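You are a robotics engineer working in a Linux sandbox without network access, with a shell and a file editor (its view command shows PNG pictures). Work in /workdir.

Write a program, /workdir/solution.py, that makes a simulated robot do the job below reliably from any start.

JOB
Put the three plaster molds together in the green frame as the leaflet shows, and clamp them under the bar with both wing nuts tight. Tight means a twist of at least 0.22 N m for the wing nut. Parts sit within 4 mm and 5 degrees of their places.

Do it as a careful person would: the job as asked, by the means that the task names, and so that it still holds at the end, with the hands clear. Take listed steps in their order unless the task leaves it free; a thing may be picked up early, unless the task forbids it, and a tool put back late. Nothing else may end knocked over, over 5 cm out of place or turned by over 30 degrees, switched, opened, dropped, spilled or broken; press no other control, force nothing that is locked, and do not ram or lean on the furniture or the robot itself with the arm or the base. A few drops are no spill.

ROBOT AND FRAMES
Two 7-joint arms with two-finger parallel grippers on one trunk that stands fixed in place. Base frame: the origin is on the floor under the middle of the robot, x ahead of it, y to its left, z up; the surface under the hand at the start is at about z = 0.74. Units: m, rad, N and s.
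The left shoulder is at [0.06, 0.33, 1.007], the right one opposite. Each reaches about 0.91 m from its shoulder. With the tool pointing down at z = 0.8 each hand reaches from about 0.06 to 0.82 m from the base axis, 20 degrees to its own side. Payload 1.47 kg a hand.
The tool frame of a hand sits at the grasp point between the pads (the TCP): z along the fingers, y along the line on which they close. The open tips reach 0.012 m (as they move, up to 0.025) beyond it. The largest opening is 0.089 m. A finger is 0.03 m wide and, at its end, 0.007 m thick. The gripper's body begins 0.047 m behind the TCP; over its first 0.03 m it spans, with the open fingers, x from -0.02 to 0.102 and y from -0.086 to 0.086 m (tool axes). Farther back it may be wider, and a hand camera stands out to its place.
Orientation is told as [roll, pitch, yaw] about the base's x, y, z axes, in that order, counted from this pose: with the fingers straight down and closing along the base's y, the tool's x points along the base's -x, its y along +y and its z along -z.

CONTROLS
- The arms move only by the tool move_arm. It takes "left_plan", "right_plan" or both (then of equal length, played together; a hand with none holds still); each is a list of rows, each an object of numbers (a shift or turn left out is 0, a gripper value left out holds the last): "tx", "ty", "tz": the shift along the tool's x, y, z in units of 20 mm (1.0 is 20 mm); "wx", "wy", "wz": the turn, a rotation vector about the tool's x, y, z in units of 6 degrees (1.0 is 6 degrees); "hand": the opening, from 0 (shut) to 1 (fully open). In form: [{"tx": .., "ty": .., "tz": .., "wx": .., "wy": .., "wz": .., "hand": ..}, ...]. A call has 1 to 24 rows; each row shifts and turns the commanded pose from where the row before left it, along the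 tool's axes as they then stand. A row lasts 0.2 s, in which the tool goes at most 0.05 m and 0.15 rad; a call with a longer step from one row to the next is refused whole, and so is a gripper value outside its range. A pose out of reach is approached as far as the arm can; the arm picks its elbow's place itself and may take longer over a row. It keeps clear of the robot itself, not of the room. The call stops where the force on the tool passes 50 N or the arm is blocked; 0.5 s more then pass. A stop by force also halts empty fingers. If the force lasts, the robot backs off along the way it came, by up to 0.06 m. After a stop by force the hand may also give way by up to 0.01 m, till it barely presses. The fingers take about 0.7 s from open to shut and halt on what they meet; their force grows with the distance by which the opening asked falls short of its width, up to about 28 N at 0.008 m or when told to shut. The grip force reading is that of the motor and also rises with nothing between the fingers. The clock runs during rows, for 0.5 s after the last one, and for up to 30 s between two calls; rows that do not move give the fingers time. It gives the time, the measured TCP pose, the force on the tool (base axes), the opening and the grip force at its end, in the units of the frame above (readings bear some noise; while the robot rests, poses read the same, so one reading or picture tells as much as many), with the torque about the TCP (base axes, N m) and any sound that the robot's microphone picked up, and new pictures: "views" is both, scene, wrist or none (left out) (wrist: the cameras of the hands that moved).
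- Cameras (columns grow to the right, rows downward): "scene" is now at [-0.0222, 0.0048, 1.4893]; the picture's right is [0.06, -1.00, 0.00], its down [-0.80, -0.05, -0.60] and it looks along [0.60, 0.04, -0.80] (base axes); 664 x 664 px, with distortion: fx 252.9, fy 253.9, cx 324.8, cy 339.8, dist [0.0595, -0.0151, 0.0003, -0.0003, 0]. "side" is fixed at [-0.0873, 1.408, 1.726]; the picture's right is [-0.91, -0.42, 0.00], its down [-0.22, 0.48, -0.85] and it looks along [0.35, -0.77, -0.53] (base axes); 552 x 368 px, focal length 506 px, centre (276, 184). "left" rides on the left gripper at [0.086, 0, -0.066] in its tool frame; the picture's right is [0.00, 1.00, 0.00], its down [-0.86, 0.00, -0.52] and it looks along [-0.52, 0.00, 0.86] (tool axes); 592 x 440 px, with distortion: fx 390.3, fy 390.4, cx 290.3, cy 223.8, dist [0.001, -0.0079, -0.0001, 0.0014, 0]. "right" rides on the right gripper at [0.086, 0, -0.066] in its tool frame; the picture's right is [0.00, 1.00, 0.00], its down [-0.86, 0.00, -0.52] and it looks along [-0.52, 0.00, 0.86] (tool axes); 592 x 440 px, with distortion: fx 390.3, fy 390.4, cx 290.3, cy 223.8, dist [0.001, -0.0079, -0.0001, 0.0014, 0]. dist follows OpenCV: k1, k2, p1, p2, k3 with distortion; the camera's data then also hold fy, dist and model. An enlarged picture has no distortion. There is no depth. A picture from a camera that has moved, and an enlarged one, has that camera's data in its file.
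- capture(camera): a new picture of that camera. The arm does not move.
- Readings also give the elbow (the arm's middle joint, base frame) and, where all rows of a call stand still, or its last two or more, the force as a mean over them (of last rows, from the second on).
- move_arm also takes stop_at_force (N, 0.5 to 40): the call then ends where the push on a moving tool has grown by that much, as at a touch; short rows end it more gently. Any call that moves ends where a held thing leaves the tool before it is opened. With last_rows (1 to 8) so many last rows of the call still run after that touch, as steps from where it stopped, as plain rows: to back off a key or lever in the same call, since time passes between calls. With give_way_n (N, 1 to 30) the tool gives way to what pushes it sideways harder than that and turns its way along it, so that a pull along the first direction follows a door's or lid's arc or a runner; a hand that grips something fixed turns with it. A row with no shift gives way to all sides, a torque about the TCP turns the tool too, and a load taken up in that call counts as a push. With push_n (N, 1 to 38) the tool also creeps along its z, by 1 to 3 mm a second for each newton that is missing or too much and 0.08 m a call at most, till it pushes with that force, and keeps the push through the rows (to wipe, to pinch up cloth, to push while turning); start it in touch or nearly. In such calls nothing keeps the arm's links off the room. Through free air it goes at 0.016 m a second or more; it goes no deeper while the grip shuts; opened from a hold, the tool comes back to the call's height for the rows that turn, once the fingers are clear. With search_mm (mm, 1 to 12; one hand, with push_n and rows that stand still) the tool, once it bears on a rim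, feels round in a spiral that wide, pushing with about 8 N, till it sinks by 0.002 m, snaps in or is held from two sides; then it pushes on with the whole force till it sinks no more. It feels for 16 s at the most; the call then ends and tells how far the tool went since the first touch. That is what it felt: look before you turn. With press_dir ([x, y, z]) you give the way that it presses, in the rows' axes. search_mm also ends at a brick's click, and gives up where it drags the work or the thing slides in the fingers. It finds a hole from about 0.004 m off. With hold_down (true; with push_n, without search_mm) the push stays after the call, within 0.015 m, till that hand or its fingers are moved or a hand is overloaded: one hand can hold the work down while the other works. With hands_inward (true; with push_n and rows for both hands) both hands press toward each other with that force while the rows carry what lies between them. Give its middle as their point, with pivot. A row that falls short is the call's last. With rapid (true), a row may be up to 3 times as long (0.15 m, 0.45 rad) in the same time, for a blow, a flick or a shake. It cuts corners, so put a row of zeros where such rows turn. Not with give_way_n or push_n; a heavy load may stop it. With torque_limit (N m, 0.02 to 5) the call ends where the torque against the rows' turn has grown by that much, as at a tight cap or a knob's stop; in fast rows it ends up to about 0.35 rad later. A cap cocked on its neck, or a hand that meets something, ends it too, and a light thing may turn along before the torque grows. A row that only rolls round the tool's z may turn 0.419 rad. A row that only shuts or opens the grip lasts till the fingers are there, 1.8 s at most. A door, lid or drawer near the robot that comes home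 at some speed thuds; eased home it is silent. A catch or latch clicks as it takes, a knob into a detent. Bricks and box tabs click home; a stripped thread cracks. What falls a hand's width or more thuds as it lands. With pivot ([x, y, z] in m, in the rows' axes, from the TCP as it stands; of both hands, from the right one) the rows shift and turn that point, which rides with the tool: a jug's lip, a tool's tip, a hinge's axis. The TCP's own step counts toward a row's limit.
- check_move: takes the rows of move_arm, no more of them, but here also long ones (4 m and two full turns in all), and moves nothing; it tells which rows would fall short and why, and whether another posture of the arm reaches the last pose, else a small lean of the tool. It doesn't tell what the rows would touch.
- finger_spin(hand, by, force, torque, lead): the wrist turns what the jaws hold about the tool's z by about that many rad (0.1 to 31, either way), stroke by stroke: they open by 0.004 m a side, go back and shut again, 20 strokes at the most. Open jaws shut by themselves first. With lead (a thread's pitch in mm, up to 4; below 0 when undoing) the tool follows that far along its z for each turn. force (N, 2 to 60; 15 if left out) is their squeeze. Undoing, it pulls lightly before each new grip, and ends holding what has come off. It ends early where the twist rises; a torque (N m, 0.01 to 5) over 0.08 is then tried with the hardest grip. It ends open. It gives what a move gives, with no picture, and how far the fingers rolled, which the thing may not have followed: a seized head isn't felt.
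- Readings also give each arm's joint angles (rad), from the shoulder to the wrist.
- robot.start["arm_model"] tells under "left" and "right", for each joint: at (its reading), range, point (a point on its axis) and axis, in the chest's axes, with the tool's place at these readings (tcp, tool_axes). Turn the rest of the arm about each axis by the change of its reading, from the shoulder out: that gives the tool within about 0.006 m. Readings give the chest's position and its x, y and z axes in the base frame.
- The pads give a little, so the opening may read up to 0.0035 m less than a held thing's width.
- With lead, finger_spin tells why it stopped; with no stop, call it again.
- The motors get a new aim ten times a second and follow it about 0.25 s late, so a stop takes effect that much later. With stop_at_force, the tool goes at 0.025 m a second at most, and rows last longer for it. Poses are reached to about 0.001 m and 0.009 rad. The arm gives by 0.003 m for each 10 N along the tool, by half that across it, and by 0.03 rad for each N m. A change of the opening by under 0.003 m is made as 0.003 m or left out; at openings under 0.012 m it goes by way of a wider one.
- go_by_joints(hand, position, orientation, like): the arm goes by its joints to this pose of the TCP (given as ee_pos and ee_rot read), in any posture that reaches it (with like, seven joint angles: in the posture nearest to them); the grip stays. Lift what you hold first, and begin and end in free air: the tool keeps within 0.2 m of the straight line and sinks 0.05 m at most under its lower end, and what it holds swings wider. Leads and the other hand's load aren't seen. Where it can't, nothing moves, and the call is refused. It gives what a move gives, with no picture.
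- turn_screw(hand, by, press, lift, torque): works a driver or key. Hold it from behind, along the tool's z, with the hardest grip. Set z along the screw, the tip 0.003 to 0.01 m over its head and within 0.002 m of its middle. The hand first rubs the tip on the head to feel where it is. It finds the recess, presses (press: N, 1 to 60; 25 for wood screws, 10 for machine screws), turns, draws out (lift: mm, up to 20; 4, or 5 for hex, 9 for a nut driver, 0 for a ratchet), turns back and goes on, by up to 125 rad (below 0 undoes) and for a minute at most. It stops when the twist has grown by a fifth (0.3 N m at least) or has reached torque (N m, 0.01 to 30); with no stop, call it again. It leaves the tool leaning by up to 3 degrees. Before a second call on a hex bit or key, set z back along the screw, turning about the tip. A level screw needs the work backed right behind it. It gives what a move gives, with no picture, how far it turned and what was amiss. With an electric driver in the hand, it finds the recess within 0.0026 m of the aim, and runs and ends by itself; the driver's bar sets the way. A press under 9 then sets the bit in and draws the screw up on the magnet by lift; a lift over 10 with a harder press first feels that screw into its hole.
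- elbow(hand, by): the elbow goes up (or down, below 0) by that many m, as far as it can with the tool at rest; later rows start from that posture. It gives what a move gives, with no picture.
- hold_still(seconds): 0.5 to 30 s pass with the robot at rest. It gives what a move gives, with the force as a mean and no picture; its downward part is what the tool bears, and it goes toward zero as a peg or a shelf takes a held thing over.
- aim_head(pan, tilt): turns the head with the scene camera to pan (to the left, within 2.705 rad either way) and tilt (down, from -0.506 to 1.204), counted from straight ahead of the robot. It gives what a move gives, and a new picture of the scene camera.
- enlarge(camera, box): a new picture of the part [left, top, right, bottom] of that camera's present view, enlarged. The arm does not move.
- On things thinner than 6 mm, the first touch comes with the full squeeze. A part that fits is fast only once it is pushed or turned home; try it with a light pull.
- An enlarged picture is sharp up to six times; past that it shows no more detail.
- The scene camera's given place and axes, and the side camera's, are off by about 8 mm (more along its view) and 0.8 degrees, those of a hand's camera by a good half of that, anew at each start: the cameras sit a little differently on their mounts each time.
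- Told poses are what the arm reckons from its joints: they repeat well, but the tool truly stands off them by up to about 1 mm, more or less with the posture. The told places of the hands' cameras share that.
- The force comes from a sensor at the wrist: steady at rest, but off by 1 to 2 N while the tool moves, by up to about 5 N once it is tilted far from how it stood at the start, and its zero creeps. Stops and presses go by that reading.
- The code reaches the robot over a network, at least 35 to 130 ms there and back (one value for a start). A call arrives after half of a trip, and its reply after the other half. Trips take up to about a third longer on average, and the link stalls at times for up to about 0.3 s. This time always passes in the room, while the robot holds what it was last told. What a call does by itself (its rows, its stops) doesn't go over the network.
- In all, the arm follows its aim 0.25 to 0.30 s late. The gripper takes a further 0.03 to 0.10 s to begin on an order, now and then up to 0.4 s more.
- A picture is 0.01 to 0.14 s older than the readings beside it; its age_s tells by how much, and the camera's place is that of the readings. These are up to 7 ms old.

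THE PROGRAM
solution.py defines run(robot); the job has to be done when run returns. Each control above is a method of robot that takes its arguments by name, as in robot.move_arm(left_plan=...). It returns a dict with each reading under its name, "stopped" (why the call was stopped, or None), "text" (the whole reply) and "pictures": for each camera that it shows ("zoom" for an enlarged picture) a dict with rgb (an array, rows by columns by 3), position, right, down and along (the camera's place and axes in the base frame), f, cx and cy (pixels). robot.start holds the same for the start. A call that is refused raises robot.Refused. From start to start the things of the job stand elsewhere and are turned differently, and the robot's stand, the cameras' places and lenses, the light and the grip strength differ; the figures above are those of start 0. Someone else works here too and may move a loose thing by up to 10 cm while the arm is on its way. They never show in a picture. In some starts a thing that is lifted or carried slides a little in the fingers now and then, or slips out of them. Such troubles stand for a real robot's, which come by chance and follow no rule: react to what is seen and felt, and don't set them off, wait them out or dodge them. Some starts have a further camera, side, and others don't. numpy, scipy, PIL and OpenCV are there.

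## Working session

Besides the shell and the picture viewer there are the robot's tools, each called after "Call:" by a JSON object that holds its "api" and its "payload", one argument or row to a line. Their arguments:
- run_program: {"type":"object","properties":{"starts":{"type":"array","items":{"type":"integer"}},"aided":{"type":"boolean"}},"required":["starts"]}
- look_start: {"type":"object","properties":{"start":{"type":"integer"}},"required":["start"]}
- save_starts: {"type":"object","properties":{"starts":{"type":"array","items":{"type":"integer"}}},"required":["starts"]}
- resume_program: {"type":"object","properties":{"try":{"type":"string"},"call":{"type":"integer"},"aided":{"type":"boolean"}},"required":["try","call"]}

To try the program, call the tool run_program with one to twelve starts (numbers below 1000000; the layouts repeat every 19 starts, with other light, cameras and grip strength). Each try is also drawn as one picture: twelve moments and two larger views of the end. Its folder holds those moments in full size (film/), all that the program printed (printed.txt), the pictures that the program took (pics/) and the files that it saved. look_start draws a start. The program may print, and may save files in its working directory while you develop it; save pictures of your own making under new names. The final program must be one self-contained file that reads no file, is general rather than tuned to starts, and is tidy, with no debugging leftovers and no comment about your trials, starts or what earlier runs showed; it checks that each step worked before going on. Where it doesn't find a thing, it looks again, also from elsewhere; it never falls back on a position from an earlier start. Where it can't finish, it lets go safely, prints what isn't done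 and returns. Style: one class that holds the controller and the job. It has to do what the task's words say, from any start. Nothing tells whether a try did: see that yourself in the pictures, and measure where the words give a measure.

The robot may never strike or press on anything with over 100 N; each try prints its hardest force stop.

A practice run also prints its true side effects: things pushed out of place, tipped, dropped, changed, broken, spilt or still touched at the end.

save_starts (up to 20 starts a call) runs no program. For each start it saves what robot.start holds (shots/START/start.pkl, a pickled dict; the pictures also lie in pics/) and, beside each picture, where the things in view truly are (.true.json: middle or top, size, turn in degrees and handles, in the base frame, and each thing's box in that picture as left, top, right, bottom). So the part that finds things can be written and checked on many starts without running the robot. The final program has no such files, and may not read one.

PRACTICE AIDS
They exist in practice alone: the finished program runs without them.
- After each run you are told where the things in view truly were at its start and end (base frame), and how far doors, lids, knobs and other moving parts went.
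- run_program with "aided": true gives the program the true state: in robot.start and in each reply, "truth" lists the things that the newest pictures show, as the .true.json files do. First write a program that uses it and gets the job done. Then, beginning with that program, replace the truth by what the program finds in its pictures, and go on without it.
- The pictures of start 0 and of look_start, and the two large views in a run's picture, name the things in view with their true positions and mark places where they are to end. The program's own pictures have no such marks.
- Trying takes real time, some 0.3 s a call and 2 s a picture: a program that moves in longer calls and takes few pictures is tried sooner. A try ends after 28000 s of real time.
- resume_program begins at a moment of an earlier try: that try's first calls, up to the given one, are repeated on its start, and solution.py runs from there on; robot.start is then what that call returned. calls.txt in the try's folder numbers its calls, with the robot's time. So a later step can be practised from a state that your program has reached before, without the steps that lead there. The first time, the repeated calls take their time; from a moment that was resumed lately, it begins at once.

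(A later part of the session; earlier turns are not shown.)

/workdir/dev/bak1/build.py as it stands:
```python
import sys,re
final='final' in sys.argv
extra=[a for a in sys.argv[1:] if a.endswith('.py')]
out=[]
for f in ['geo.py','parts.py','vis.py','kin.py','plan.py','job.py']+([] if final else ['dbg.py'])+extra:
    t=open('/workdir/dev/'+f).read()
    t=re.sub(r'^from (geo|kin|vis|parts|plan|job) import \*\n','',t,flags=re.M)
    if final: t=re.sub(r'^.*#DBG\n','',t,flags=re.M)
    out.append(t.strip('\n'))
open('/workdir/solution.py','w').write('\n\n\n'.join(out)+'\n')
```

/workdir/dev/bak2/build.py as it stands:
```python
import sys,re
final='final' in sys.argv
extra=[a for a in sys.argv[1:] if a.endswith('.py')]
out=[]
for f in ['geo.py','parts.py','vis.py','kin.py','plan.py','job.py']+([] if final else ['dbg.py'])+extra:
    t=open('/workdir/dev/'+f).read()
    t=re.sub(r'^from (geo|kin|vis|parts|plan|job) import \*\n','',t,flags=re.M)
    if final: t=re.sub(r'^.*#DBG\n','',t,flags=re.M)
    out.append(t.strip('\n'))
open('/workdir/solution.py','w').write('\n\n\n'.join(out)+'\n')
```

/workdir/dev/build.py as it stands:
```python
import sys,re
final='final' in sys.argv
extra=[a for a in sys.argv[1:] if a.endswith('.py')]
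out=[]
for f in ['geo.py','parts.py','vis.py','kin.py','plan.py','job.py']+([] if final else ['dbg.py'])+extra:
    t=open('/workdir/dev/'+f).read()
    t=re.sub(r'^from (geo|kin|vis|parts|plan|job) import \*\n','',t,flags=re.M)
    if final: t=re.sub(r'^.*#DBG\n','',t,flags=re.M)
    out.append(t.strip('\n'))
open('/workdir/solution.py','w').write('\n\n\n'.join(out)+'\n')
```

Call:
{"api": "run_program", "payload": {
  "starts": [138,143,144,145,146,147,148,149,150,151,152,153]
}}

```text
start 138: the program ran to its end; ended at 1447 s after 686 calls; force stops 0; side effects: none; picture: runs/046_start138/film.png
truly, at the start (base frame, m): mold foot middle [0.7, 0.406, 0.758], turned -63.0 degrees; mold half middle [0.599, 0.29, 0.785], turned -90.0 degrees; mold half middle [0.601, -0.19, 0.785], turned 90.0 degrees; mold collar middle [0.603, -0.312, 0.764], turned 27.0 degrees; mold foot middle [0.532, 0.374, 0.763], turned 100.0 degrees; mold half middle [0.499, 0.29, 0.785], turned -90.0 degrees; mold half middle [0.537, -0.165, 0.785], turned 88.0 degrees; mold collar middle [0.427, -0.375, 0.759], turned -19.0 degrees; mold foot middle [0.37, 0.446, 0.762], turned 115.0 degrees; mold half middle [0.414, 0.309, 0.785], turned -5.0 degrees; mold half middle [0.346, -0.198, 0.785], turned -80.0 degrees; mold collar middle [0.385, -0.285, 0.764], turned -90.0 degrees; clamp bar middle [0.44, 0.05, 0.761], turned -90.0 degrees; wing nut middle [0.368, -0.055, 0.759], turned 68.0 degrees; wing nut middle [0.351, 0.04, 0.759], turned 94.0 degrees; mold frame middle [0.56, 0.05, 0.821], turned -90.0 degrees
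truly, at the end (base frame, m): mold foot middle [0.561, -0.038, 0.773], turned -90.0 degrees; mold half middle [0.58, 0.138, 0.812], turned -90.0 degrees; mold half middle [0.541, -0.038, 0.812], turned 90.0 degrees; mold collar middle [0.561, -0.037, 0.852], turned -90.0 degrees; mold foot middle [0.56, 0.05, 0.773], turned 90.0 degrees; mold half middle [0.581, 0.049, 0.812], turned -90.0 degrees; mold half middle [0.541, 0.049, 0.812], turned 90.0 degrees; mold collar middle [0.56, 0.138, 0.852], turned 90.0 degrees; mold foot middle [0.56, 0.138, 0.773], turned 90.0 degrees; mold half middle [0.54, 0.138, 0.812], turned 90.0 degrees; mold half middle [0.581, -0.038, 0.812], turned -90.0 degrees; mold collar middle [0.561, 0.049, 0.852], turned -90.0 degrees; clamp bar middle [0.56, 0.05, 0.873], turned -90.0 degrees; wing nut middle [0.559, 0.2, 0.894], turned -152.0 degrees; wing nut middle [0.56, -0.1, 0.894], turned -99.0 degrees
A foot wasn't gripped; trying anew.
The molds are together and clamped.

start 143: the program ran to its end; ended at 1510 s after 736 calls; force stops 0; side effects: none; picture: runs/046_start143/film.png
truly, at the start (base frame, m): mold foot middle [0.679, 0.306, 0.76], turned -98.0 degrees; mold half middle [0.586, 0.175, 0.785], turned 37.0 degrees; mold half middle [0.582, -0.279, 0.785], turned -149.0 degrees; mold collar middle [0.615, -0.385, 0.764], turned -90.0 degrees; mold foot middle [0.441, 0.31, 0.763], turned 52.0 degrees; mold half middle [0.483, 0.178, 0.785], turned -64.0 degrees; mold half middle [0.465, -0.285, 0.785], turned 30.0 degrees; mold collar middle [0.39, -0.485, 0.758], turned 9.0 degrees; mold foot middle [0.348, 0.318, 0.763], turned 172.0 degrees; mold half middle [0.377, 0.215, 0.785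], turned -167.0 degrees; mold half middle [0.353, -0.26, 0.785], turned -35.0 degrees; mold collar middle [0.624, -0.482, 0.758], turned 18.0 degrees; clamp bar middle [0.44, -0.05, 0.761], turned -90.0 degrees; wing nut middle [0.364, 0.116, 0.759], turned 132.0 degrees; wing nut middle [0.342, -0.163, 0.757], turned -179.0 degrees; mold board middle [0.5, -0.05, 0.746], turned -90.0 degrees
truly, at the end (base frame, m): mold foot middle [0.564, 0.038, 0.773], turned -90.0 degrees; mold half middle [0.545, 0.038, 0.812], turned 90.0 degrees; mold half middle [0.585, -0.05, 0.812], turned -90.0 degrees; mold collar middle [0.565, -0.137, 0.852], turned -90.0 degrees; mold foot middle [0.565, -0.05, 0.773], turned 90.0 degrees; mold half middle [0.585, 0.038, 0.812], turned -90.0 degrees; mold half middle [0.585, -0.137, 0.812], turned -90.0 degrees; mold collar middle [0.565, 0.038, 0.852], turned -90.0 degrees; mold foot middle [0.564, -0.137, 0.773], turned -90.0 degrees; mold half middle [0.546, -0.05, 0.812], turned 90.0 degrees; mold half middle [0.545, -0.137, 0.812], turned 90.0 degrees; mold collar middle [0.566, -0.05, 0.852], turned -90.0 degrees; clamp bar middle [0.564, -0.05, 0.873], turned -89.0 degrees; wing nut middle [0.563, 0.1, 0.894], turned 37.0 degrees; wing nut middle [0.565, -0.2, 0.894], turned -163.0 degrees
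A nut wasn't gripped; trying anew.
A nut wasn't gripped; trying anew.
A nut wasn't gripped; trying anew.
A nut wasn't gripped; trying anew.
The molds are together and clamped.

start 144: the program ran to its end; ended at 1538 s after 739 calls; force stops 0; side effects: none; picture: runs/046_start144/film.png
truly, at the start (base frame, m): mold foot middle [0.515, 0.335, 0.763], turned -90.0 degrees; mold half middle [0.543, 0.219, 0.785], turned 142.0 degrees; mold half middle [0.551, -0.223, 0.785], turned 67.0 degrees; mold collar middle [0.538, -0.337, 0.764], turned 0.0 degrees; mold foot middle [0.4, 0.335, 0.763], turned -90.0 degrees; mold half middle [0.393, 0.242, 0.785], turned -154.0 degrees; mold half middle [0.433, -0.231, 0.785], turned -175.0 degrees; mold collar middle [0.385, -0.352, 0.764], turned 1.0 degrees; mold foot middle [0.266, 0.295, 0.763], turned -173.0 degrees; mold half middle [0.268, 0.193, 0.785], turned 71.0 degrees; mold half middle [0.3, -0.23, 0.785], turned 168.0 degrees; mold collar middle [0.303, -0.383, 0.764], turned 6.0 degrees; clamp bar middle [0.34, 0.0, 0.761], turned -90.0 degrees; wing nut middle [0.254, 0.075, 0.759], turned 43.0 degrees; wing nut middle [0.268, -0.088, 0.759], turned -136.0 degrees; mold frame middle [0.46, 0.0, 0.821], turned -90.0 degrees
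truly, at the end (base frame, m): mold foot middle [0.46, 0.001, 0.773], turned -90.0 degrees; mold half middle [0.44, 0.001, 0.812], turned 90.0 degrees; mold half middle [0.48, 0.089, 0.812], turned -90.0 degrees; mold collar middle [0.46, -0.087, 0.852], turned -90.0 degrees; mold foot middle [0.46, -0.087, 0.773], turned -90.0 degrees; mold half middle [0.44, 0.088, 0.812], turned 90.0 degrees; mold half middle [0.48, -0.087, 0.812], turned -90.0 degrees; mold collar middle [0.46, 0.001, 0.852], turned -90.0 degrees; mold foot middle [0.46, 0.089, 0.773], turned -90.0 degrees; mold half middle [0.48, 0.001, 0.812], turned -90.0 degrees; mold half middle [0.441, -0.087, 0.812], turned 90.0 degrees; mold collar middle [0.461, 0.089, 0.852], turned 90.0 degrees; clamp bar middle [0.46, 0.0, 0.873], turned -90.0 degrees; wing nut middle [0.459, -0.149, 0.894], turned -155.0 degrees; wing nut middle [0.459, 0.151, 0.894], turned 39.0 degrees
A foot slipped out of the fingers.
A foot slipped out of the fingers.
A collar slipped out of the fingers.
The molds are together and clamped.

start 145: the program ran to its end; ended at 1281 s after 623 calls; force stops 0; side effects: none; picture: runs/046_start145/film.png
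truly, at the start (base frame, m): mold foot middle [0.582, 0.311, 0.76], turned 27.0 degrees; mold half middle [0.5, 0.185, 0.785], turned -37.0 degrees; mold half middle [0.523, -0.29, 0.785], turned 125.0 degrees; mold collar middle [0.531, -0.394, 0.764], turned 51.0 degrees; mold foot middle [0.479, 0.281, 0.763], turned 17.0 degrees; mold half middle [0.406, 0.173, 0.785], turned -176.0 degrees; mold half middle [0.424, -0.271, 0.785], turned 62.0 degrees; mold collar middle [0.4, -0.385, 0.764], turned -90.0 degrees; mold foot middle [0.255, 0.324, 0.763], turned -175.0 degrees; mold half middle [0.248, -0.016, 0.785], turned -141.0 degrees; mold half middle [0.241, -0.384, 0.785], turned -94.0 degrees; mold collar middle [0.352, -0.48, 0.758], turned -1.0 degrees; clamp bar middle [0.34, -0.05, 0.761], turned -90.0 degrees; wing nut middle [0.253, 0.105, 0.759], turned 17.0 degrees; wing nut middle [0.276, -0.263, 0.759], turned 35.0 degrees; mold frame middle [0.46, -0.05, 0.821], turned -90.0 degrees
truly, at the end (base frame, m): mold foot middle [0.46, -0.138, 0.773], turned 90.0 degrees; mold half middle [0.481, 0.038, 0.812], turned -90.0 degrees; mold half middle [0.44, -0.05, 0.812], turned 90.0 degrees; mold collar middle [0.461, -0.137, 0.852], turned 90.0 degrees; mold foot middle [0.46, -0.05, 0.773], turned 90.0 degrees; mold half middle [0.481, -0.138, 0.812], turned -90.0 degrees; mold half middle [0.441, -0.138, 0.812], turned 90.0 degrees; mold collar middle [0.46, -0.05, 0.852], turned -90.0 degrees; mold foot middle [0.46, 0.038, 0.773], turned -90.0 degrees; mold half middle [0.48, -0.05, 0.812], turned -90.0 degrees; mold half middle [0.441, 0.038, 0.812], turned 90.0 degrees; mold collar middle [0.461, 0.039, 0.852], turned 90.0 degrees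; clamp bar middle [0.46, -0.049, 0.873], turned 90.0 degrees; wing nut middle [0.459, 0.1, 0.894], turned -96.0 degrees; wing nut middle [0.46, -0.2, 0.894], turned -99.0 degrees
The molds are together and clamped.

start 146: the program ran to its end; ended at 1498 s after 685 calls; force stops 0; side effects: none; picture: runs/046_start146/film.png
truly, at the start (base frame, m): mold foot middle [0.63, 0.321, 0.76], turned -148.0 degrees; mold half middle [0.593, 0.196, 0.785], turned -70.0 degrees; mold half middle [0.513, -0.288, 0.785], turned 76.0 degrees; mold collar middle [0.562, -0.419, 0.764], turned 79.0 degrees; mold foot middle [0.45, 0.285, 0.763], turned -90.0 degrees; mold half middle [0.449, 0.19, 0.785], turned -90.0 degrees; mold half middle [0.437, -0.292, 0.785], turned 147.0 degrees; mold collar middle [0.449, -0.418, 0.764], turned 128.0 degrees; mold foot middle [0.31, 0.3, 0.763], turned 154.0 degrees; mold half middle [0.315, 0.185, 0.785], turned -63.0 degrees; mold half middle [0.299, -0.305, 0.785], turned 26.0 degrees; mold collar middle [0.352, -0.445, 0.763], turned 1.0 degrees; clamp bar middle [0.39, -0.05, 0.761], turned -90.0 degrees; wing nut middle [0.292, -0.021, 0.759], turned 41.0 degrees; wing nut middle [0.328, -0.111, 0.759], turned -5.0 degrees; mold board middle [0.45, -0.05, 0.746], turned -90.0 degrees
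truly, at the end (base frame, m): mold foot middle [0.511, 0.037, 0.773], turned 90.0 degrees; mold half middle [0.531, 0.037, 0.812], turned -90.0 degrees; mold half middle [0.492, -0.05, 0.812], turned 90.0 degrees; mold collar middle [0.512, -0.138, 0.852], turned 90.0 degrees; mold foot middle [0.511, -0.05, 0.773], turned -90.0 degrees; mold half middle [0.532, -0.051, 0.812], turned -90.0 degrees; mold half middle [0.532, -0.139, 0.812], turned -90.0 degrees; mold collar middle [0.512, -0.05, 0.852], turned -90.0 degrees; mold foot middle [0.511, -0.139, 0.773], turned -90.0 degrees; mold half middle [0.492, 0.037, 0.812], turned 90.0 degrees; mold half middle [0.492, -0.138, 0.812], turned 90.0 degrees; mold collar middle [0.512, 0.037, 0.852], turned 90.0 degrees; clamp bar middle [0.512, -0.051, 0.873], turned -90.0 degrees; wing nut middle [0.511, -0.2, 0.894], turned 22.0 degrees; wing nut middle [0.51, 0.1, 0.894], turned 33.0 degrees
A nut slipped out of the fingers.
The molds are together and clamped.

start 147: the program ran to its end; ended at 1415 s after 552 calls; force stops 0; side effects: mold nut on the floor; picture: runs/046_start147/film.png
truly, at the start (base frame, m): mold foot middle [0.687, 0.377, 0.759], turned 155.0 degrees; mold half middle [0.624, 0.266, 0.785], turned 113.0 degrees; mold half middle [0.641, -0.166, 0.785], turned 86.0 degrees; mold collar middle [0.581, -0.272, 0.764], turned -180.0 degrees; mold foot middle [0.5, 0.385, 0.763], turned -90.0 degrees; mold half middle [0.499, 0.29, 0.785], turned -90.0 degrees; mold half middle [0.501, -0.19, 0.785], turned 90.0 degrees; mold collar middle [0.5, -0.285, 0.764], turned -90.0 degrees; mold foot middle [0.376, 0.432, 0.763], turned -91.0 degrees; mold half middle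 [0.386, 0.29, 0.785], turned 109.0 degrees; mold half middle [0.353, 0.078, 0.785], turned 20.0 degrees; mold collar middle [0.435, -0.372, 0.758], turned 73.0 degrees; clamp bar middle [0.44, 0.05, 0.761], turned -90.0 degrees; wing nut middle [0.342, 0.193, 0.759], turned 116.0 degrees; wing nut middle [0.439, -0.172, 0.759], turned -137.0 degrees; mold board middle [0.5, 0.05, 0.746], turned -90.0 degrees
truly, at the end (base frame, m): mold foot middle [0.561, -0.038, 0.773], turned 90.0 degrees; mold half middle [0.581, -0.038, 0.812], turned -90.0 degrees; mold half middle [0.541, 0.051, 0.812], turned 90.0 degrees; mold collar middle [0.562, 0.051, 0.853], turned 90.0 degrees; mold foot middle [0.561, 0.051, 0.773], turned -90.0 degrees; mold half middle [0.581, 0.138, 0.812], turned -90.0 degrees; mold half middle [0.541, -0.038, 0.812], turned 90.0 degrees; mold collar middle [0.562, -0.038, 0.853], turned -90.0 degrees; mold foot middle [0.561, 0.138, 0.773], turned -90.0 degrees; mold half middle [0.541, 0.137, 0.812], turned 90.0 degrees; mold half middle [0.581, 0.051, 0.812], turned -90.0 degrees; mold collar middle [0.56, 0.137, 0.853], turned -90.0 degrees; clamp bar middle [0.561, 0.051, 0.874], turned 90.0 degrees; wing nut middle [0.265, 0.213, 0.008], turned -174.0 degrees; wing nut middle [0.56, -0.1, 0.896], turned 115.0 degrees
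A nut slipped out of the fingers.
A nut slipped out of the fingers.
Stopped, as no way was found to go on with the wing nuts. Not done: wing nuts, tightening.

start 148: the program ran to its end; ended at 1390 s after 678 calls; force stops 0; side effects: none; picture: runs/046_start148/film.png
truly, at the start (base frame, m): mold foot middle [0.515, 0.385, 0.763], turned -90.0 degrees; mold half middle [0.498, 0.278, 0.785], turned -48.0 degrees; mold half middle [0.529, -0.188, 0.785], turned 69.0 degrees; mold collar middle [0.513, -0.3, 0.764], turned -102.0 degrees; mold foot middle [0.4, 0.385, 0.763], turned -90.0 degrees; mold half middle [0.394, 0.274, 0.785], turned -70.0 degrees; mold half middle [0.422, -0.172, 0.785], turned 169.0 degrees; mold collar middle [0.396, -0.362, 0.76], turned -33.0 degrees; mold foot middle [0.261, 0.453, 0.76], turned 68.0 degrees; mold half middle [0.29, 0.336, 0.785], turned -10.0 degrees; mold half middle [0.26, -0.125, 0.785], turned -93.0 degrees; mold collar middle [0.291, -0.382, 0.758], turned 3.0 degrees; clamp bar middle [0.34, 0.05, 0.761], turned -90.0 degrees; wing nut middle [0.272, 0.02, 0.759], turned 80.0 degrees; wing nut middle [0.259, -0.273, 0.759], turned 103.0 degrees; mold frame middle [0.46, 0.05, 0.821], turned -90.0 degrees
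truly, at the end (base frame, m): mold foot middle [0.461, 0.05, 0.773], turned -90.0 degrees; mold half middle [0.481, 0.05, 0.812], turned -90.0 degrees; mold half middle [0.441, -0.038, 0.812], turned 90.0 degrees; mold collar middle [0.461, -0.038, 0.852], turned -90.0 degrees; mold foot middle [0.461, 0.138, 0.773], turned -90.0 degrees; mold half middle [0.481, 0.138, 0.812], turned -90.0 degrees; mold half middle [0.481, -0.038, 0.812], turned -90.0 degrees; mold collar middle [0.461, 0.051, 0.852], turned 90.0 degrees; mold foot middle [0.461, -0.038, 0.773], turned 90.0 degrees; mold half middle [0.441, 0.138, 0.812], turned 90.0 degrees; mold half middle [0.442, 0.05, 0.812], turned 90.0 degrees; mold collar middle [0.462, 0.139, 0.852], turned -90.0 degrees; clamp bar middle [0.461, 0.05, 0.873], turned 90.0 degrees; wing nut middle [0.46, -0.1, 0.894], turned -67.0 degrees; wing nut middle [0.46, 0.2, 0.894], turned 145.0 degrees
The molds are together and clamped.

start 149: the program ran to its end; ended at 1469 s after 690 calls; force stops 0; side effects: none; picture: runs/046_start149/film.png
truly, at the start (base frame, m): mold foot middle [0.565, 0.335, 0.763], turned -90.0 degrees; mold half middle [0.688, 0.28, 0.762], turned -69.0 degrees; mold half middle [0.515, -0.214, 0.785], turned -11.0 degrees; mold collar middle [0.548, -0.371, 0.764], turned 156.0 degrees; mold foot middle [0.45, 0.335, 0.763], turned -90.0 degrees; mold half middle [0.479, 0.219, 0.785], turned 88.0 degrees; mold half middle [0.451, -0.24, 0.785], turned 90.0 degrees; mold collar middle [0.395, -0.428, 0.759], turned 133.0 degrees; mold foot middle [0.335, 0.38, 0.763], turned 0.0 degrees; mold half middle [0.356, 0.239, 0.785], turned 63.0 degrees; mold half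 middle [0.299, -0.131, 0.785], turned 19.0 degrees; mold collar middle [0.335, -0.335, 0.764], turned -90.0 degrees; clamp bar middle [0.39, 0.0, 0.761], turned -90.0 degrees; wing nut middle [0.331, 0.147, 0.759], turned -22.0 degrees; wing nut middle [0.305, -0.002, 0.759], turned 131.0 degrees; mold frame middle [0.51, 0.0, 0.821], turned -90.0 degrees
truly, at the end (base frame, m): mold foot middle [0.511, 0.0, 0.773], turned -90.0 degrees; mold half middle [0.492, 0.088, 0.812], turned 90.0 degrees; mold half middle [0.491, -0.088, 0.812], turned 90.0 degrees; mold collar middle [0.511, -0.089, 0.852], turned -90.0 degrees; mold foot middle [0.511, 0.088, 0.773], turned -90.0 degrees; mold half middle [0.532, 0.0, 0.812], turned -90.0 degrees; mold half middle [0.532, 0.088, 0.812], turned -90.0 degrees; mold collar middle [0.512, 0.0, 0.852], turned 90.0 degrees; mold foot middle [0.511, -0.088, 0.773], turned 90.0 degrees; mold half middle [0.492, 0.0, 0.812], turned 90.0 degrees; mold half middle [0.531, -0.088, 0.812], turned -90.0 degrees; mold collar middle [0.511, 0.088, 0.852], turned 90.0 degrees; clamp bar middle [0.511, 0.001, 0.873], turned -90.0 degrees; wing nut middle [0.511, -0.149, 0.894], turned 24.0 degrees; wing nut middle [0.511, 0.151, 0.894], turned 38.0 degrees
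A half slipped out of the fingers.
The molds are together and clamped.

start 150: the program ran to its end; ended at 1261 s after 627 calls; force stops 0; side effects: none; picture: runs/046_start150/film.png
truly, at the start (base frame, m): mold foot middle [0.565, 0.335, 0.763], turned -90.0 degrees; mold half middle [0.549, 0.24, 0.785], turned -90.0 degrees; mold half middle [0.589, -0.212, 0.785], turned 28.0 degrees; mold collar middle [0.348, -0.307, 0.764], turned 98.0 degrees; mold foot middle [0.45, 0.335, 0.763], turned -90.0 degrees; mold half middle [0.382, 0.258, 0.785], turned -75.0 degrees; mold half middle [0.451, -0.24, 0.785], turned 90.0 degrees; mold collar middle [0.45, -0.335, 0.764], turned -90.0 degrees; mold foot middle [0.332, 0.366, 0.763], turned 95.0 degrees; mold half middle [0.295, 0.229, 0.785], turned 171.0 degrees; mold half middle [0.277, -0.442, 0.761], turned -25.0 degrees; mold collar middle [0.436, -0.425, 0.758], turned -75.0 degrees; clamp bar middle [0.39, 0.0, 0.761], turned -90.0 degrees; wing nut middle [0.32, 0.11, 0.763], turned -90.0 degrees; wing nut middle [0.36, -0.227, 0.759], turned -59.0 degrees; mold frame middle [0.51, 0.0, 0.821], turned -90.0 degrees
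truly, at the end (base frame, m): mold foot middle [0.511, 0.001, 0.773], turned -90.0 degrees; mold half middle [0.532, 0.088, 0.812], turned -90.0 degrees; mold half middle [0.532, 0.001, 0.812], turned -90.0 degrees; mold collar middle [0.512, 0.088, 0.852], turned 90.0 degrees; mold foot middle [0.511, 0.088, 0.773], turned -90.0 degrees; mold half middle [0.532, -0.088, 0.812], turned -90.0 degrees; mold half middle [0.492, -0.088, 0.812], turned 90.0 degrees; mold collar middle [0.511, -0.088, 0.852], turned -90.0 degrees; mold foot middle [0.511, -0.088, 0.773], turned -90.0 degrees; mold half middle [0.492, 0.088, 0.812], turned 90.0 degrees; mold half middle [0.492, 0.001, 0.812], turned 90.0 degrees; mold collar middle [0.512, 0.001, 0.852], turned -90.0 degrees; clamp bar middle [0.511, 0.001, 0.873], turned -90.0 degrees; wing nut middle [0.511, -0.15, 0.894], turned -137.0 degrees; wing nut middle [0.511, 0.15, 0.894], turned -153.0 degrees
A foot wasn't gripped; trying anew.
A nut slipped out of the fingers.
The molds are together and clamped.

start 151: the program ran to its end; ended at 1410 s after 681 calls; force stops 0; side effects: none; picture: runs/046_start151/film.png
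truly, at the start (base frame, m): mold foot middle [0.679, 0.332, 0.76], turned -89.0 degrees; mold half middle [0.697, 0.26, 0.773], turned -6.0 degrees; mold half middle [0.717, -0.264, 0.773], turned 102.0 degrees; mold collar middle [0.391, -0.433, 0.752], turned 91.0 degrees; mold foot middle [0.5, 0.335, 0.763], turned -90.0 degrees; mold half middle [0.472, 0.246, 0.785], turned -89.0 degrees; mold half middle [0.369, -0.19, 0.785], turned 120.0 degrees; mold collar middle [0.403, -0.288, 0.764], turned 91.0 degrees; mold foot middle [0.362, 0.366, 0.763], turned 0.0 degrees; mold half middle [0.351, 0.248, 0.785], turned -176.0 degrees; mold half middle [0.366, -0.106, 0.785], turned 61.0 degrees; mold collar middle [0.632, -0.302, 0.764], turned -166.0 degrees; clamp bar middle [0.44, 0.0, 0.761], turned -90.0 degrees; wing nut middle [0.361, 0.133, 0.759], turned -10.0 degrees; wing nut middle [0.348, 0.037, 0.759], turned -23.0 degrees; mold board middle [0.5, 0.0, 0.746], turned -90.0 degrees
truly, at the end (base frame, m): mold foot middle [0.561, -0.088, 0.773], turned -90.0 degrees; mold half middle [0.542, 0.089, 0.812], turned 90.0 degrees; mold half middle [0.542, -0.087, 0.812], turned 90.0 degrees; mold collar middle [0.562, 0.088, 0.852], turned -90.0 degrees; mold foot middle [0.561, 0.0, 0.773], turned 90.0 degrees; mold half middle [0.582, 0.088, 0.812], turned -90.0 degrees; mold half middle [0.581, -0.087, 0.812], turned -90.0 degrees; mold collar middle [0.561, 0.0, 0.852], turned 90.0 degrees; mold foot middle [0.561, 0.088, 0.773], turned -90.0 degrees; mold half middle [0.542, 0.0, 0.812], turned 90.0 degrees; mold half middle [0.581, 0.0, 0.812], turned -90.0 degrees; mold collar middle [0.562, -0.087, 0.852], turned 90.0 degrees; clamp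 bar middle [0.562, 0.001, 0.873], turned -90.0 degrees; wing nut middle [0.56, -0.15, 0.894], turned 45.0 degrees; wing nut middle [0.561, 0.15, 0.894], turned -150.0 degrees
A foot slipped out of the fingers.
The molds are together and clamped.

start 152: the program ran to its end; ended at 1222 s after 602 calls; force stops 0; side effects: none; picture: runs/046_start152/film.png
truly, at the start (base frame, m): mold foot middle [0.739, 0.375, 0.759], turned 30.0 degrees; mold half middle [0.649, 0.29, 0.785], turned -90.0 degrees; mold half middle [0.75, -0.23, 0.773], turned -66.0 degrees; mold collar middle [0.576, -0.374, 0.759], turned -175.0 degrees; mold foot middle [0.492, 0.284, 0.763], turned 29.0 degrees; mold half middle [0.579, 0.287, 0.785], turned -120.0 degrees; mold half middle [0.559, -0.169, 0.785], turned -31.0 degrees; mold collar middle [0.677, -0.349, 0.761], turned 90.0 degrees; mold foot middle [0.426, 0.423, 0.763], turned 14.0 degrees; mold half middle [0.399, 0.156, 0.785], turned -146.0 degrees; mold half middle [0.41, -0.177, 0.785], turned -123.0 degrees; mold collar middle [0.432, -0.351, 0.761], turned -96.0 degrees; clamp bar middle [0.49, 0.05, 0.761], turned -90.0 degrees; wing nut middle [0.363, 0.246, 0.751], turned 128.0 degrees; wing nut middle [0.42, -0.06, 0.763], turned -90.0 degrees; mold board middle [0.55, 0.05, 0.746], turned -90.0 degrees
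truly, at the end (base frame, m): mold foot middle [0.609, -0.038, 0.773], turned 90.0 degrees; mold half middle [0.63, 0.138, 0.812], turned -90.0 degrees; mold half middle [0.591, 0.138, 0.812], turned 90.0 degrees; mold collar middle [0.61, -0.038, 0.852], turned 90.0 degrees; mold foot middle [0.61, 0.05, 0.773], turned 90.0 degrees; mold half middle [0.63, 0.05, 0.812], turned -90.0 degrees; mold half middle [0.59, -0.037, 0.812], turned 90.0 degrees; mold collar middle [0.61, 0.137, 0.852], turned 90.0 degrees; mold foot middle [0.61, 0.138, 0.773], turned 90.0 degrees; mold half middle [0.59, 0.05, 0.812], turned 90.0 degrees; mold half middle [0.63, -0.037, 0.812], turned -90.0 degrees; mold collar middle [0.61, 0.05, 0.852], turned 90.0 degrees; clamp bar middle [0.61, 0.049, 0.873], turned -90.0 degrees; wing nut middle [0.609, 0.2, 0.894], turned -138.0 degrees; wing nut middle [0.609, -0.1, 0.894], turned 38.0 degrees
The molds are together and clamped.

start 153: the program ran to its end; ended at 1402 s after 671 calls; force stops 0; side effects: none; picture: runs/046_start153/film.png
truly, at the start (base frame, m): mold foot middle [0.565, 0.285, 0.763], turned -90.0 degrees; mold half middle [0.55, 0.194, 0.785], turned -131.0 degrees; mold half middle [0.643, -0.308, 0.773], turned 0.0 degrees; mold collar middle [0.591, -0.473, 0.759], turned -12.0 degrees; mold foot middle [0.45, 0.285, 0.763], turned -90.0 degrees; mold half middle [0.449, 0.19, 0.785], turned -90.0 degrees; mold half middle [0.43, -0.269, 0.785], turned -174.0 degrees; mold collar middle [0.485, -0.385, 0.764], turned -94.0 degrees; mold foot middle [0.321, 0.322, 0.763], turned -108.0 degrees; mold half middle [0.351, 0.205, 0.785], turned 99.0 degrees; mold half middle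 [0.295, -0.216, 0.785], turned -35.0 degrees; mold collar middle [0.38, -0.45, 0.762], turned 168.0 degrees; clamp bar middle [0.39, -0.05, 0.761], turned -90.0 degrees; wing nut middle [0.264, 0.167, 0.751], turned 113.0 degrees; wing nut middle [0.319, -0.079, 0.759], turned -172.0 degrees; mold board middle [0.45, -0.05, 0.746], turned -90.0 degrees
truly, at the end (base frame, m): mold foot middle [0.511, -0.05, 0.773], turned -90.0 degrees; mold half middle [0.532, 0.038, 0.812], turned -90.0 degrees; mold half middle [0.53, -0.138, 0.812], turned -90.0 degrees; mold collar middle [0.512, 0.038, 0.852], turned -90.0 degrees; mold foot middle [0.511, 0.038, 0.773], turned -90.0 degrees; mold half middle [0.492, -0.05, 0.812], turned 90.0 degrees; mold half middle [0.532, -0.05, 0.812], turned -90.0 degrees; mold collar middle [0.512, -0.05, 0.852], turned -90.0 degrees; mold foot middle [0.51, -0.138, 0.773], turned 90.0 degrees; mold half middle [0.492, 0.038, 0.812], turned 90.0 degrees; mold half middle [0.49, -0.138, 0.812], turned 90.0 degrees; mold collar middle [0.509, -0.139, 0.852], turned -90.0 degrees; clamp bar middle [0.512, -0.05, 0.873], turned -90.0 degrees; wing nut middle [0.511, -0.2, 0.894], turned -143.0 degrees; wing nut middle [0.511, 0.1, 0.894], turned -153.0 degrees
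A collar slipped out of the fingers.
A collar slipped out of the fingers.
A collar slipped out of the fingers.
A collar slipped out of the fingers.
The molds are together and clamped.
```

```bash
cd /workdir/dev; python build.py final; cd ../runs; grep -c "SEE THROUGH" 046_*/log.txt; grep -h -B2 -A3 "SEE THROUGH" 046_*/log.txt | cut -c1-200 | head -40; echo ==== 147; grep -n "MOVE nut" 046_start147/log.txt | cut -c1-220; n=$(grep -n "MOVE nut" 046_start147/log.txt | head -1 | cut -d: -f1); sed -n "$n,\$p" 046_start147/log.txt | grep -v "revise\|saved" | cut -c1-200 | head -70
```

```text
046_start138/log.txt:0
046_start143/log.txt:0
046_start144/log.txt:0
046_start145/log.txt:0
046_start146/log.txt:0
046_start147/log.txt:0
046_start148/log.txt:0
046_start149/log.txt:0
046_start150/log.txt:0
046_start151/log.txt:0
046_start152/log.txt:0
046_start153/log.txt:0
==== 147
263:MOVE nut [341.9, 193.8, 759.6] yaw 115.9 tilt 119.2 right park 8.8 w 0.046  lean 1 23 to [0.405 0.195 0.76 ] t 685.2
280:MOVE nut [403.5, 193.8, 760.0] yaw -161.8 tilt 100.9 right park 6.2 w 0.046  lean 6 61 to [0.435 0.08  0.767] t 738.5
317:MOVE nut [438.6, -171.5, 759.2] yaw -136.8 tilt 119.0 right park 8.9 w 0.046  lean 54 31 to [ 0.44  -0.17   0.767] t 1065.9
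329:MOVE nut [438.3, -172.4, 759.2] yaw -135.7 tilt 119.0 right park 8.9 w 0.046  lean 54 31 to [ 0.44  -0.17   0.767] t 1114.1
344:MOVE nut [439.8, -177.7, 764.0] yaw -178.9 tilt 0.0 right final 0.4 w 0.0033  lean 0 0 to [ 0.561 -0.099  0.902] t 1156.9
MOVE nut [341.9, 193.8, 759.6] yaw 115.9 tilt 119.2 right park 8.8 w 0.046  lean 1 23 to [0.405 0.195 0.76 ] t 685.2
  elbow left 0.008 0.006 [ -0. -47. -16. 128. -12.  98. -13.] [ -3. -47. -15. 128. -11.  98. -14.] [-0.12  0.34  1.24] [0.0003 0.    ] 0.9 None
  elbow right 0.007 0.0 [ 34.  36.  35.  92. -23.  59.  50.] [57. 31.  5. 93. -4. 56. 38.] [ 0.21 -0.19  1.22] [0.0003 0.1621] 1.3 None
  glance  nut [342.2, 193.0, 759.6] yaw 115.5 tilt 119.2 e0.90 c0.97 l0.26 moved [ 0.3 -0.8  0.   0.  -0.  -0.4] dz -1.4
  depths [-2.8, -2.8, -2.8]
  stop stopped in row 12 (right hand): force [-0.4  0.4  0.7] [-0.11 -0.01  0.  ]
  floor at -4.7 2.4
  width 0.0461 0.046 [0.6 0.1 2.1]
  elbow right 0.006 0.005 [ 26.  39.  31. 102.   1.  32. -62.] [ 29.  38.  27. 102.   6.  32. -65.] [ 0.25 -0.21  1.2 ] [0.0007 0.127 ] 1.0 None
  frame 0.59 0.59 frame [559.7, 49.9, 752.0] yaw -90.0 tilt 0.0
  glance held nut [405.0, 193.6, 786.3] yaw -160.5 tilt 94.4 e0.84 c0.54 l0.23 moved [-0.1 -0.5  0.   2.7  0.9 -0.3] dz -0.1
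  stop stopped in row 11 (right hand): force [-0.2  0.3  0.4] [-0.06 -0.06 -0.02]
  down at [ 0.4 -1.   0.6]
  glance  nut [403.5, 193.8, 760.0] yaw -161.8 tilt 100.9 e0.87 c0.89 l0.24 moved [-1.5 -1.2 -0.1 -2.9 -2.1 -1.8] dz -2.2
MOVE nut [403.5, 193.8, 760.0] yaw -161.8 tilt 100.9 right park 6.2 w 0.046  lean 6 61 to [0.435 0.08  0.767] t 738.5
  frame 0.63 0.63 frame [560.1, 50.0, 752.0] yaw -89.8 tilt 0.0
  glance  nut [403.6, 194.3, 759.9] yaw -160.4 tilt 97.3 e0.66 c0.78 l0.26 moved [ 0.   0.5 -0.1  6.6 -8.8  1.8] dz -0.4
  depths [-2.1, -2.1, -2.1]
  stop stopped in row 12 (right hand): force [-0.6 -0.3  0.9] [ 0.01 -0.04  0.  ]
  floor at -3.6 2.4
  width 0.0457 0.046 [0.5 0.5 1.4]
  elbow right 0.006 0.005 [ 85.  55. -24.  81. -34.  80. 131.] [ 84.  55. -23.  81. -35.  81. 132.] [ 0.1  -0.07  1.14] [0.0002 0.    ] 0.9 None
  frame 0.52 0.52 frame [559.6, 50.0, 752.0] yaw -89.8 tilt 0.0
  glance held nut [433.4, 80.0, 792.4] yaw 32.9 tilt 32.6 e0.82 c0.76 l0.22 moved [-1.  -0.7  0.  -2.8  1.3 -7.4] dz -1.3
  anew 5.3 [ 0.59  -0.185  0.767] 65
  stop stopped in row 14 (right hand): the held thing left the tool [-0.1  0.3 -0.2] [-0.05  0.    0.02]
  forget nut [433.4, 80.0, 792.4] yaw 32.9 tilt 32.6 R0.72/0.94/1.16
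LOOK FOR [ 0.456 -0.031  0.913] ['nut'] t 775.2
  frame 0.58 0.58 frame [560.4, 50.1, 752.0] yaw -90.1 tilt 0.0
SURVEY t 791.9
  elbow right 0.02 0.003 [ 17. -52. -24. 127. -19. 102.  -2.] [-12. -45. -10. 128.  -7.  97. -19.] [-0.12 -0.41  1.23] [0.0003 0.    ] 1.4 None
  elbow left 0.007 0.0 [  0. -33.  29. 133.   3.  51.  28.] [ 27. -28.   8. 132. -15.  53.  42.] [-0.06  0.3   1.28] [0.0004 0.1146] 1.4 None
  elbow left 0.025 0.002 [ 21. -53. -26. 127. -21. 103.   1.] [-12. -45. -10. 128.  -7.  97. -20.] [-0.12  0.43  1.22] [0.0009 0.1146] 1.4 None
  off 2.3 0.21
  elbow right 0.012 0.002 [-13. -29.  48. 123.   6.  53.  34.] [  9. -21.  32. 123. -10.  53.  45.] [-0.04 -0.27  1.28] [0.0006 0.1992] 1.2 None
  frame 0.64 0.64 frame [560.2, 50.4, 752.0] yaw -90.0 tilt 0.0
LOOK NEARER [ 0.687 -0.09   0.76 ] ['nut'] t 879.9
  elbow right 0.007 0.0 [  6.  49.  31.  65. -24.  72. -85.] [ 20.  45.   7.  66.  -5.  70. -94.] [ 0.31 -0.28  1.17] [0.0001 0.    ] 1.3 None
  elbow right 0.01 0.001 [ 43.  45. -37.  74.  27.  70. 125.] [ 29.  40. -14.  75.  10.  66. 134.] [ 0.25 -0.19  1.18] [0.0004 0.081 ] 1.2 None
  frame 0.58 0.58 frame [559.7, 50.0, 752.0] yaw -90.0 tilt 0.0
LOOK NEARER [ 0.678 -0.006  0.76 ] ['nut'] t 931.7
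  frame 0.57 0.57 frame [560.0, 49.7, 752.0] yaw -90.0 tilt 0.0
LOOK NEARER [ 0.705 -0.033  0.76 ] ['nut'] t 981.3
  frame 0.59 0.59 frame [559.9, 50.0, 752.0] yaw -90.0 tilt 0.0
LOOK NEARER [ 0.621 -0.51   0.76 ] ['nut'] t 1023.2
MOVE nut [438.6, -171.5, 759.2] yaw -136.8 tilt 119.0 right park 8.9 w 0.046  lean 54 31 to [ 0.44  -0.17   0.767] t 1065.9
  glance  nut [438.6, -172.0, 759.2] yaw -136.8 tilt 119.0 e0.91 c0.98 l0.25 moved [-0.  -0.5 -0.  -0.  -0.  -0.1] dz -1.2
  depths [-0.9, -0.9, -0.9]
  stop stopped in row 11 (right hand): force [-0.2  0.5  0.4] [-0.04 -0.02  0.  ]
  floor at 0.1 1.4
  width 0.0461 0.046 [ 1.   0.1 -0.9]
  stop stopped in row 5 (right hand): the held thing left the tool [-0.5  0.4  0. ] [-0.05 -0.05  0.01]
  forget nut [438.6, -172.0, 759.2] yaw -136.8 tilt 119.0 R0.58/0.96/1.31
LOOK FOR [ 0.429 -0.163  0.858] ['nut'] t 1096.5
  frame 0.58 0.58 frame [560.2, 50.5, 752.0] yaw -90.0 tilt 0.0
  found nut [438.3, -172.4, 759.2] yaw -135.7 tilt 119.0 R0.69/0.90/0.79
MOVE nut [438.3, -172.4, 759.2] yaw -135.7 tilt 119.0 right park 8.9 w 0.046  lean 54 31 to [ 0.44  -0.17   0.767] t 1114.1
  glance  nut [438.4, -172.8, 759.2] yaw -135.9 tilt 119.0 e0.91 c0.98 l0.25 moved [ 0.  -0.4 -0.   0.  -0.  -0.2] dz -1.5
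  depths [-0.9, -0.9, -0.9]
  stop stopped in row 11 (right hand): force [-0.7  0.6  0.8] [-0.04 -0.04  0.03]
  floor at 0.2 1.4
  width 0.0461 0.046 [ 1.4  0.1 -0.4]
  frame 0.39 0.39 frame [560.2, 50.6, 752.0] yaw -89.8 tilt 0.0
  glance held nut [439.0, -168.6, 792.7] yaw 178.5 tilt 32.4 e0.90 c0.56 l0.22 moved [-0.2  0.4  0.   1.6 -1.6 -1.3] dz 0.7
  stop stopped in row 11 (right hand): force [-0.4  0.   0.7] [-0.03 -0.05 -0.03]
  down at [-0.4  1.4 -0.5]
  frame 0.56 0.57 frame [560.5, 50.6, 752.0] yaw -90.0 tilt 0.0
  glance  nut [439.8, -177.7, 764.0] yaw -178.9 tilt 0.0 e0.79 c0.45 l0.25 moved [-0.2 -7.7  0.   0.  -0.   1.1] dz 0.6
MOVE nut [439.8, -177.7, 764.0] yaw -178.9 tilt 0.0 right final 0.4 w 0.0033  lean 0 0 to [ 0.561 -0.099  0.902] t 1156.9
  glance  nut [439.7, -177.7, 764.0] yaw -179.4 tilt 0.0 e0.80 c0.85 l0.26 moved [-0.1 -0.   0.   0.   0.  -0.5] dz 0.2
```

```bash
cd /workdir/runs; grep -h "twisted" 046_*/log.txt | awk '$2==0.33' | cut -c1-150 | head -30; echo; grep "MOVE\|  frame" 046_start143/log.txt | awk '/MOVE/{m=$2} /frame/{print m, $5,$6,$7,$8,$9,$10}' | uniq | awk 'NR%3==0' | head -40
```

```text
  twisted 0.33 0.018 12.7 [0.33 0.29 0.29 0.26 0.35 0.4 ]
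  twisted 0.33 -0.02 6.0 [0.39 0.49 0.51]
  twisted 0.33 0.002 31.7 [0.19 0.21 0.24 0.3  0.32 0.27 0.32 0.33 0.32 0.32 0.34 0.33 0.36]
  twisted 0.33 -0.002 6.0 [0.37 0.39 0.48]
  twisted 0.33 0.06 43.0 [0.18 0.22 0.19 0.28 0.25 0.3  0.24 0.32 0.25 0.29 0.29 0.33 0.32 0.33 0.33 0.36]
  twisted 0.33 -0.03 6.0 [0.37 0.4  0.4 ]
  twisted 0.33 -0.022 12.3 [0.27 0.29 0.36 0.32 0.28 0.4 ]
  twisted 0.33 -0.02 6.0 [0.37 0.39 0.48]
  twisted 0.33 0.02 33.5 [0.21 0.2  0.28 0.28 0.24 0.25 0.25 0.3  0.33 0.31 0.32 0.35 0.33]
  twisted 0.33 0.004 6.0 [0.46 0.5  0.52]
  twisted 0.33 0.008 32.6 [0.22 0.27 0.23 0.24 0.26 0.25 0.28 0.28 0.31 0.28 0.28 0.36 0.36]
  twisted 0.33 -0.01 6.0 [0.44 0.46 0.36]
  twisted 0.33 0.0 34.6 [0.17 0.23 0.28 0.23 0.33 0.24 0.34 0.29 0.28 0.3  0.31 0.33 0.33 0.35]
  twisted 0.33 0.008 6.0 [0.37 0.46 0.52]
  twisted 0.33 0.01 6.0 [0.36 0.51 0.5 ]
  twisted 0.33 0.0 12.4 [0.34 0.34 0.27 0.36 0.35 0.32]
  twisted 0.33 -0.01 6.0 [0.36 0.39 0.48]
  twisted 0.33 0.002 18.0 [0.23 0.26 0.28 0.3  0.3  0.33 0.33 0.39]
  twisted 0.33 -0.026 6.0 [0.35 0.41 0.49]
  twisted 0.33 -0.002 12.5 [0.23 0.24 0.33 0.35 0.38]
  twisted 0.33 -0.01 6.0 [0.29 0.33 0.39]
  twisted 0.33 0.006 16.9 [0.3  0.31 0.27 0.21 0.34 0.32 0.36]

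foot [558.7, -49.5, 752.0] yaw -89.9 tilt
foot [560.1, -49.3, 752.0] yaw -90.2 tilt
half [558.5, -49.7, 752.0] yaw -89.9 tilt
half [560.1, -50.0, 752.0] yaw -90.0 tilt
half [560.3, -50.0, 752.0] yaw -90.0 tilt
half [559.2, -50.2, 752.0] yaw -90.0 tilt
half [561.4, -50.1, 752.0] yaw -89.9 tilt
half [558.0, -50.4, 752.0] yaw -90.2 tilt
collar [560.3, -50.0, 752.0] yaw -89.9 tilt
collar [560.4, -50.6, 752.0] yaw -89.9 tilt
bar [560.4, -50.4, 752.0] yaw -90.0 tilt
nut [559.8, -49.8, 752.0] yaw -90.0 tilt
nut [564.0, -50.4, 752.0] yaw -89.7 tilt
nut [564.6, -49.9, 752.0] yaw -89.7 tilt
nut [563.7, -50.0, 752.0] yaw -89.7 tilt
nut [564.6, -50.2, 752.0] yaw -89.6 tilt
```

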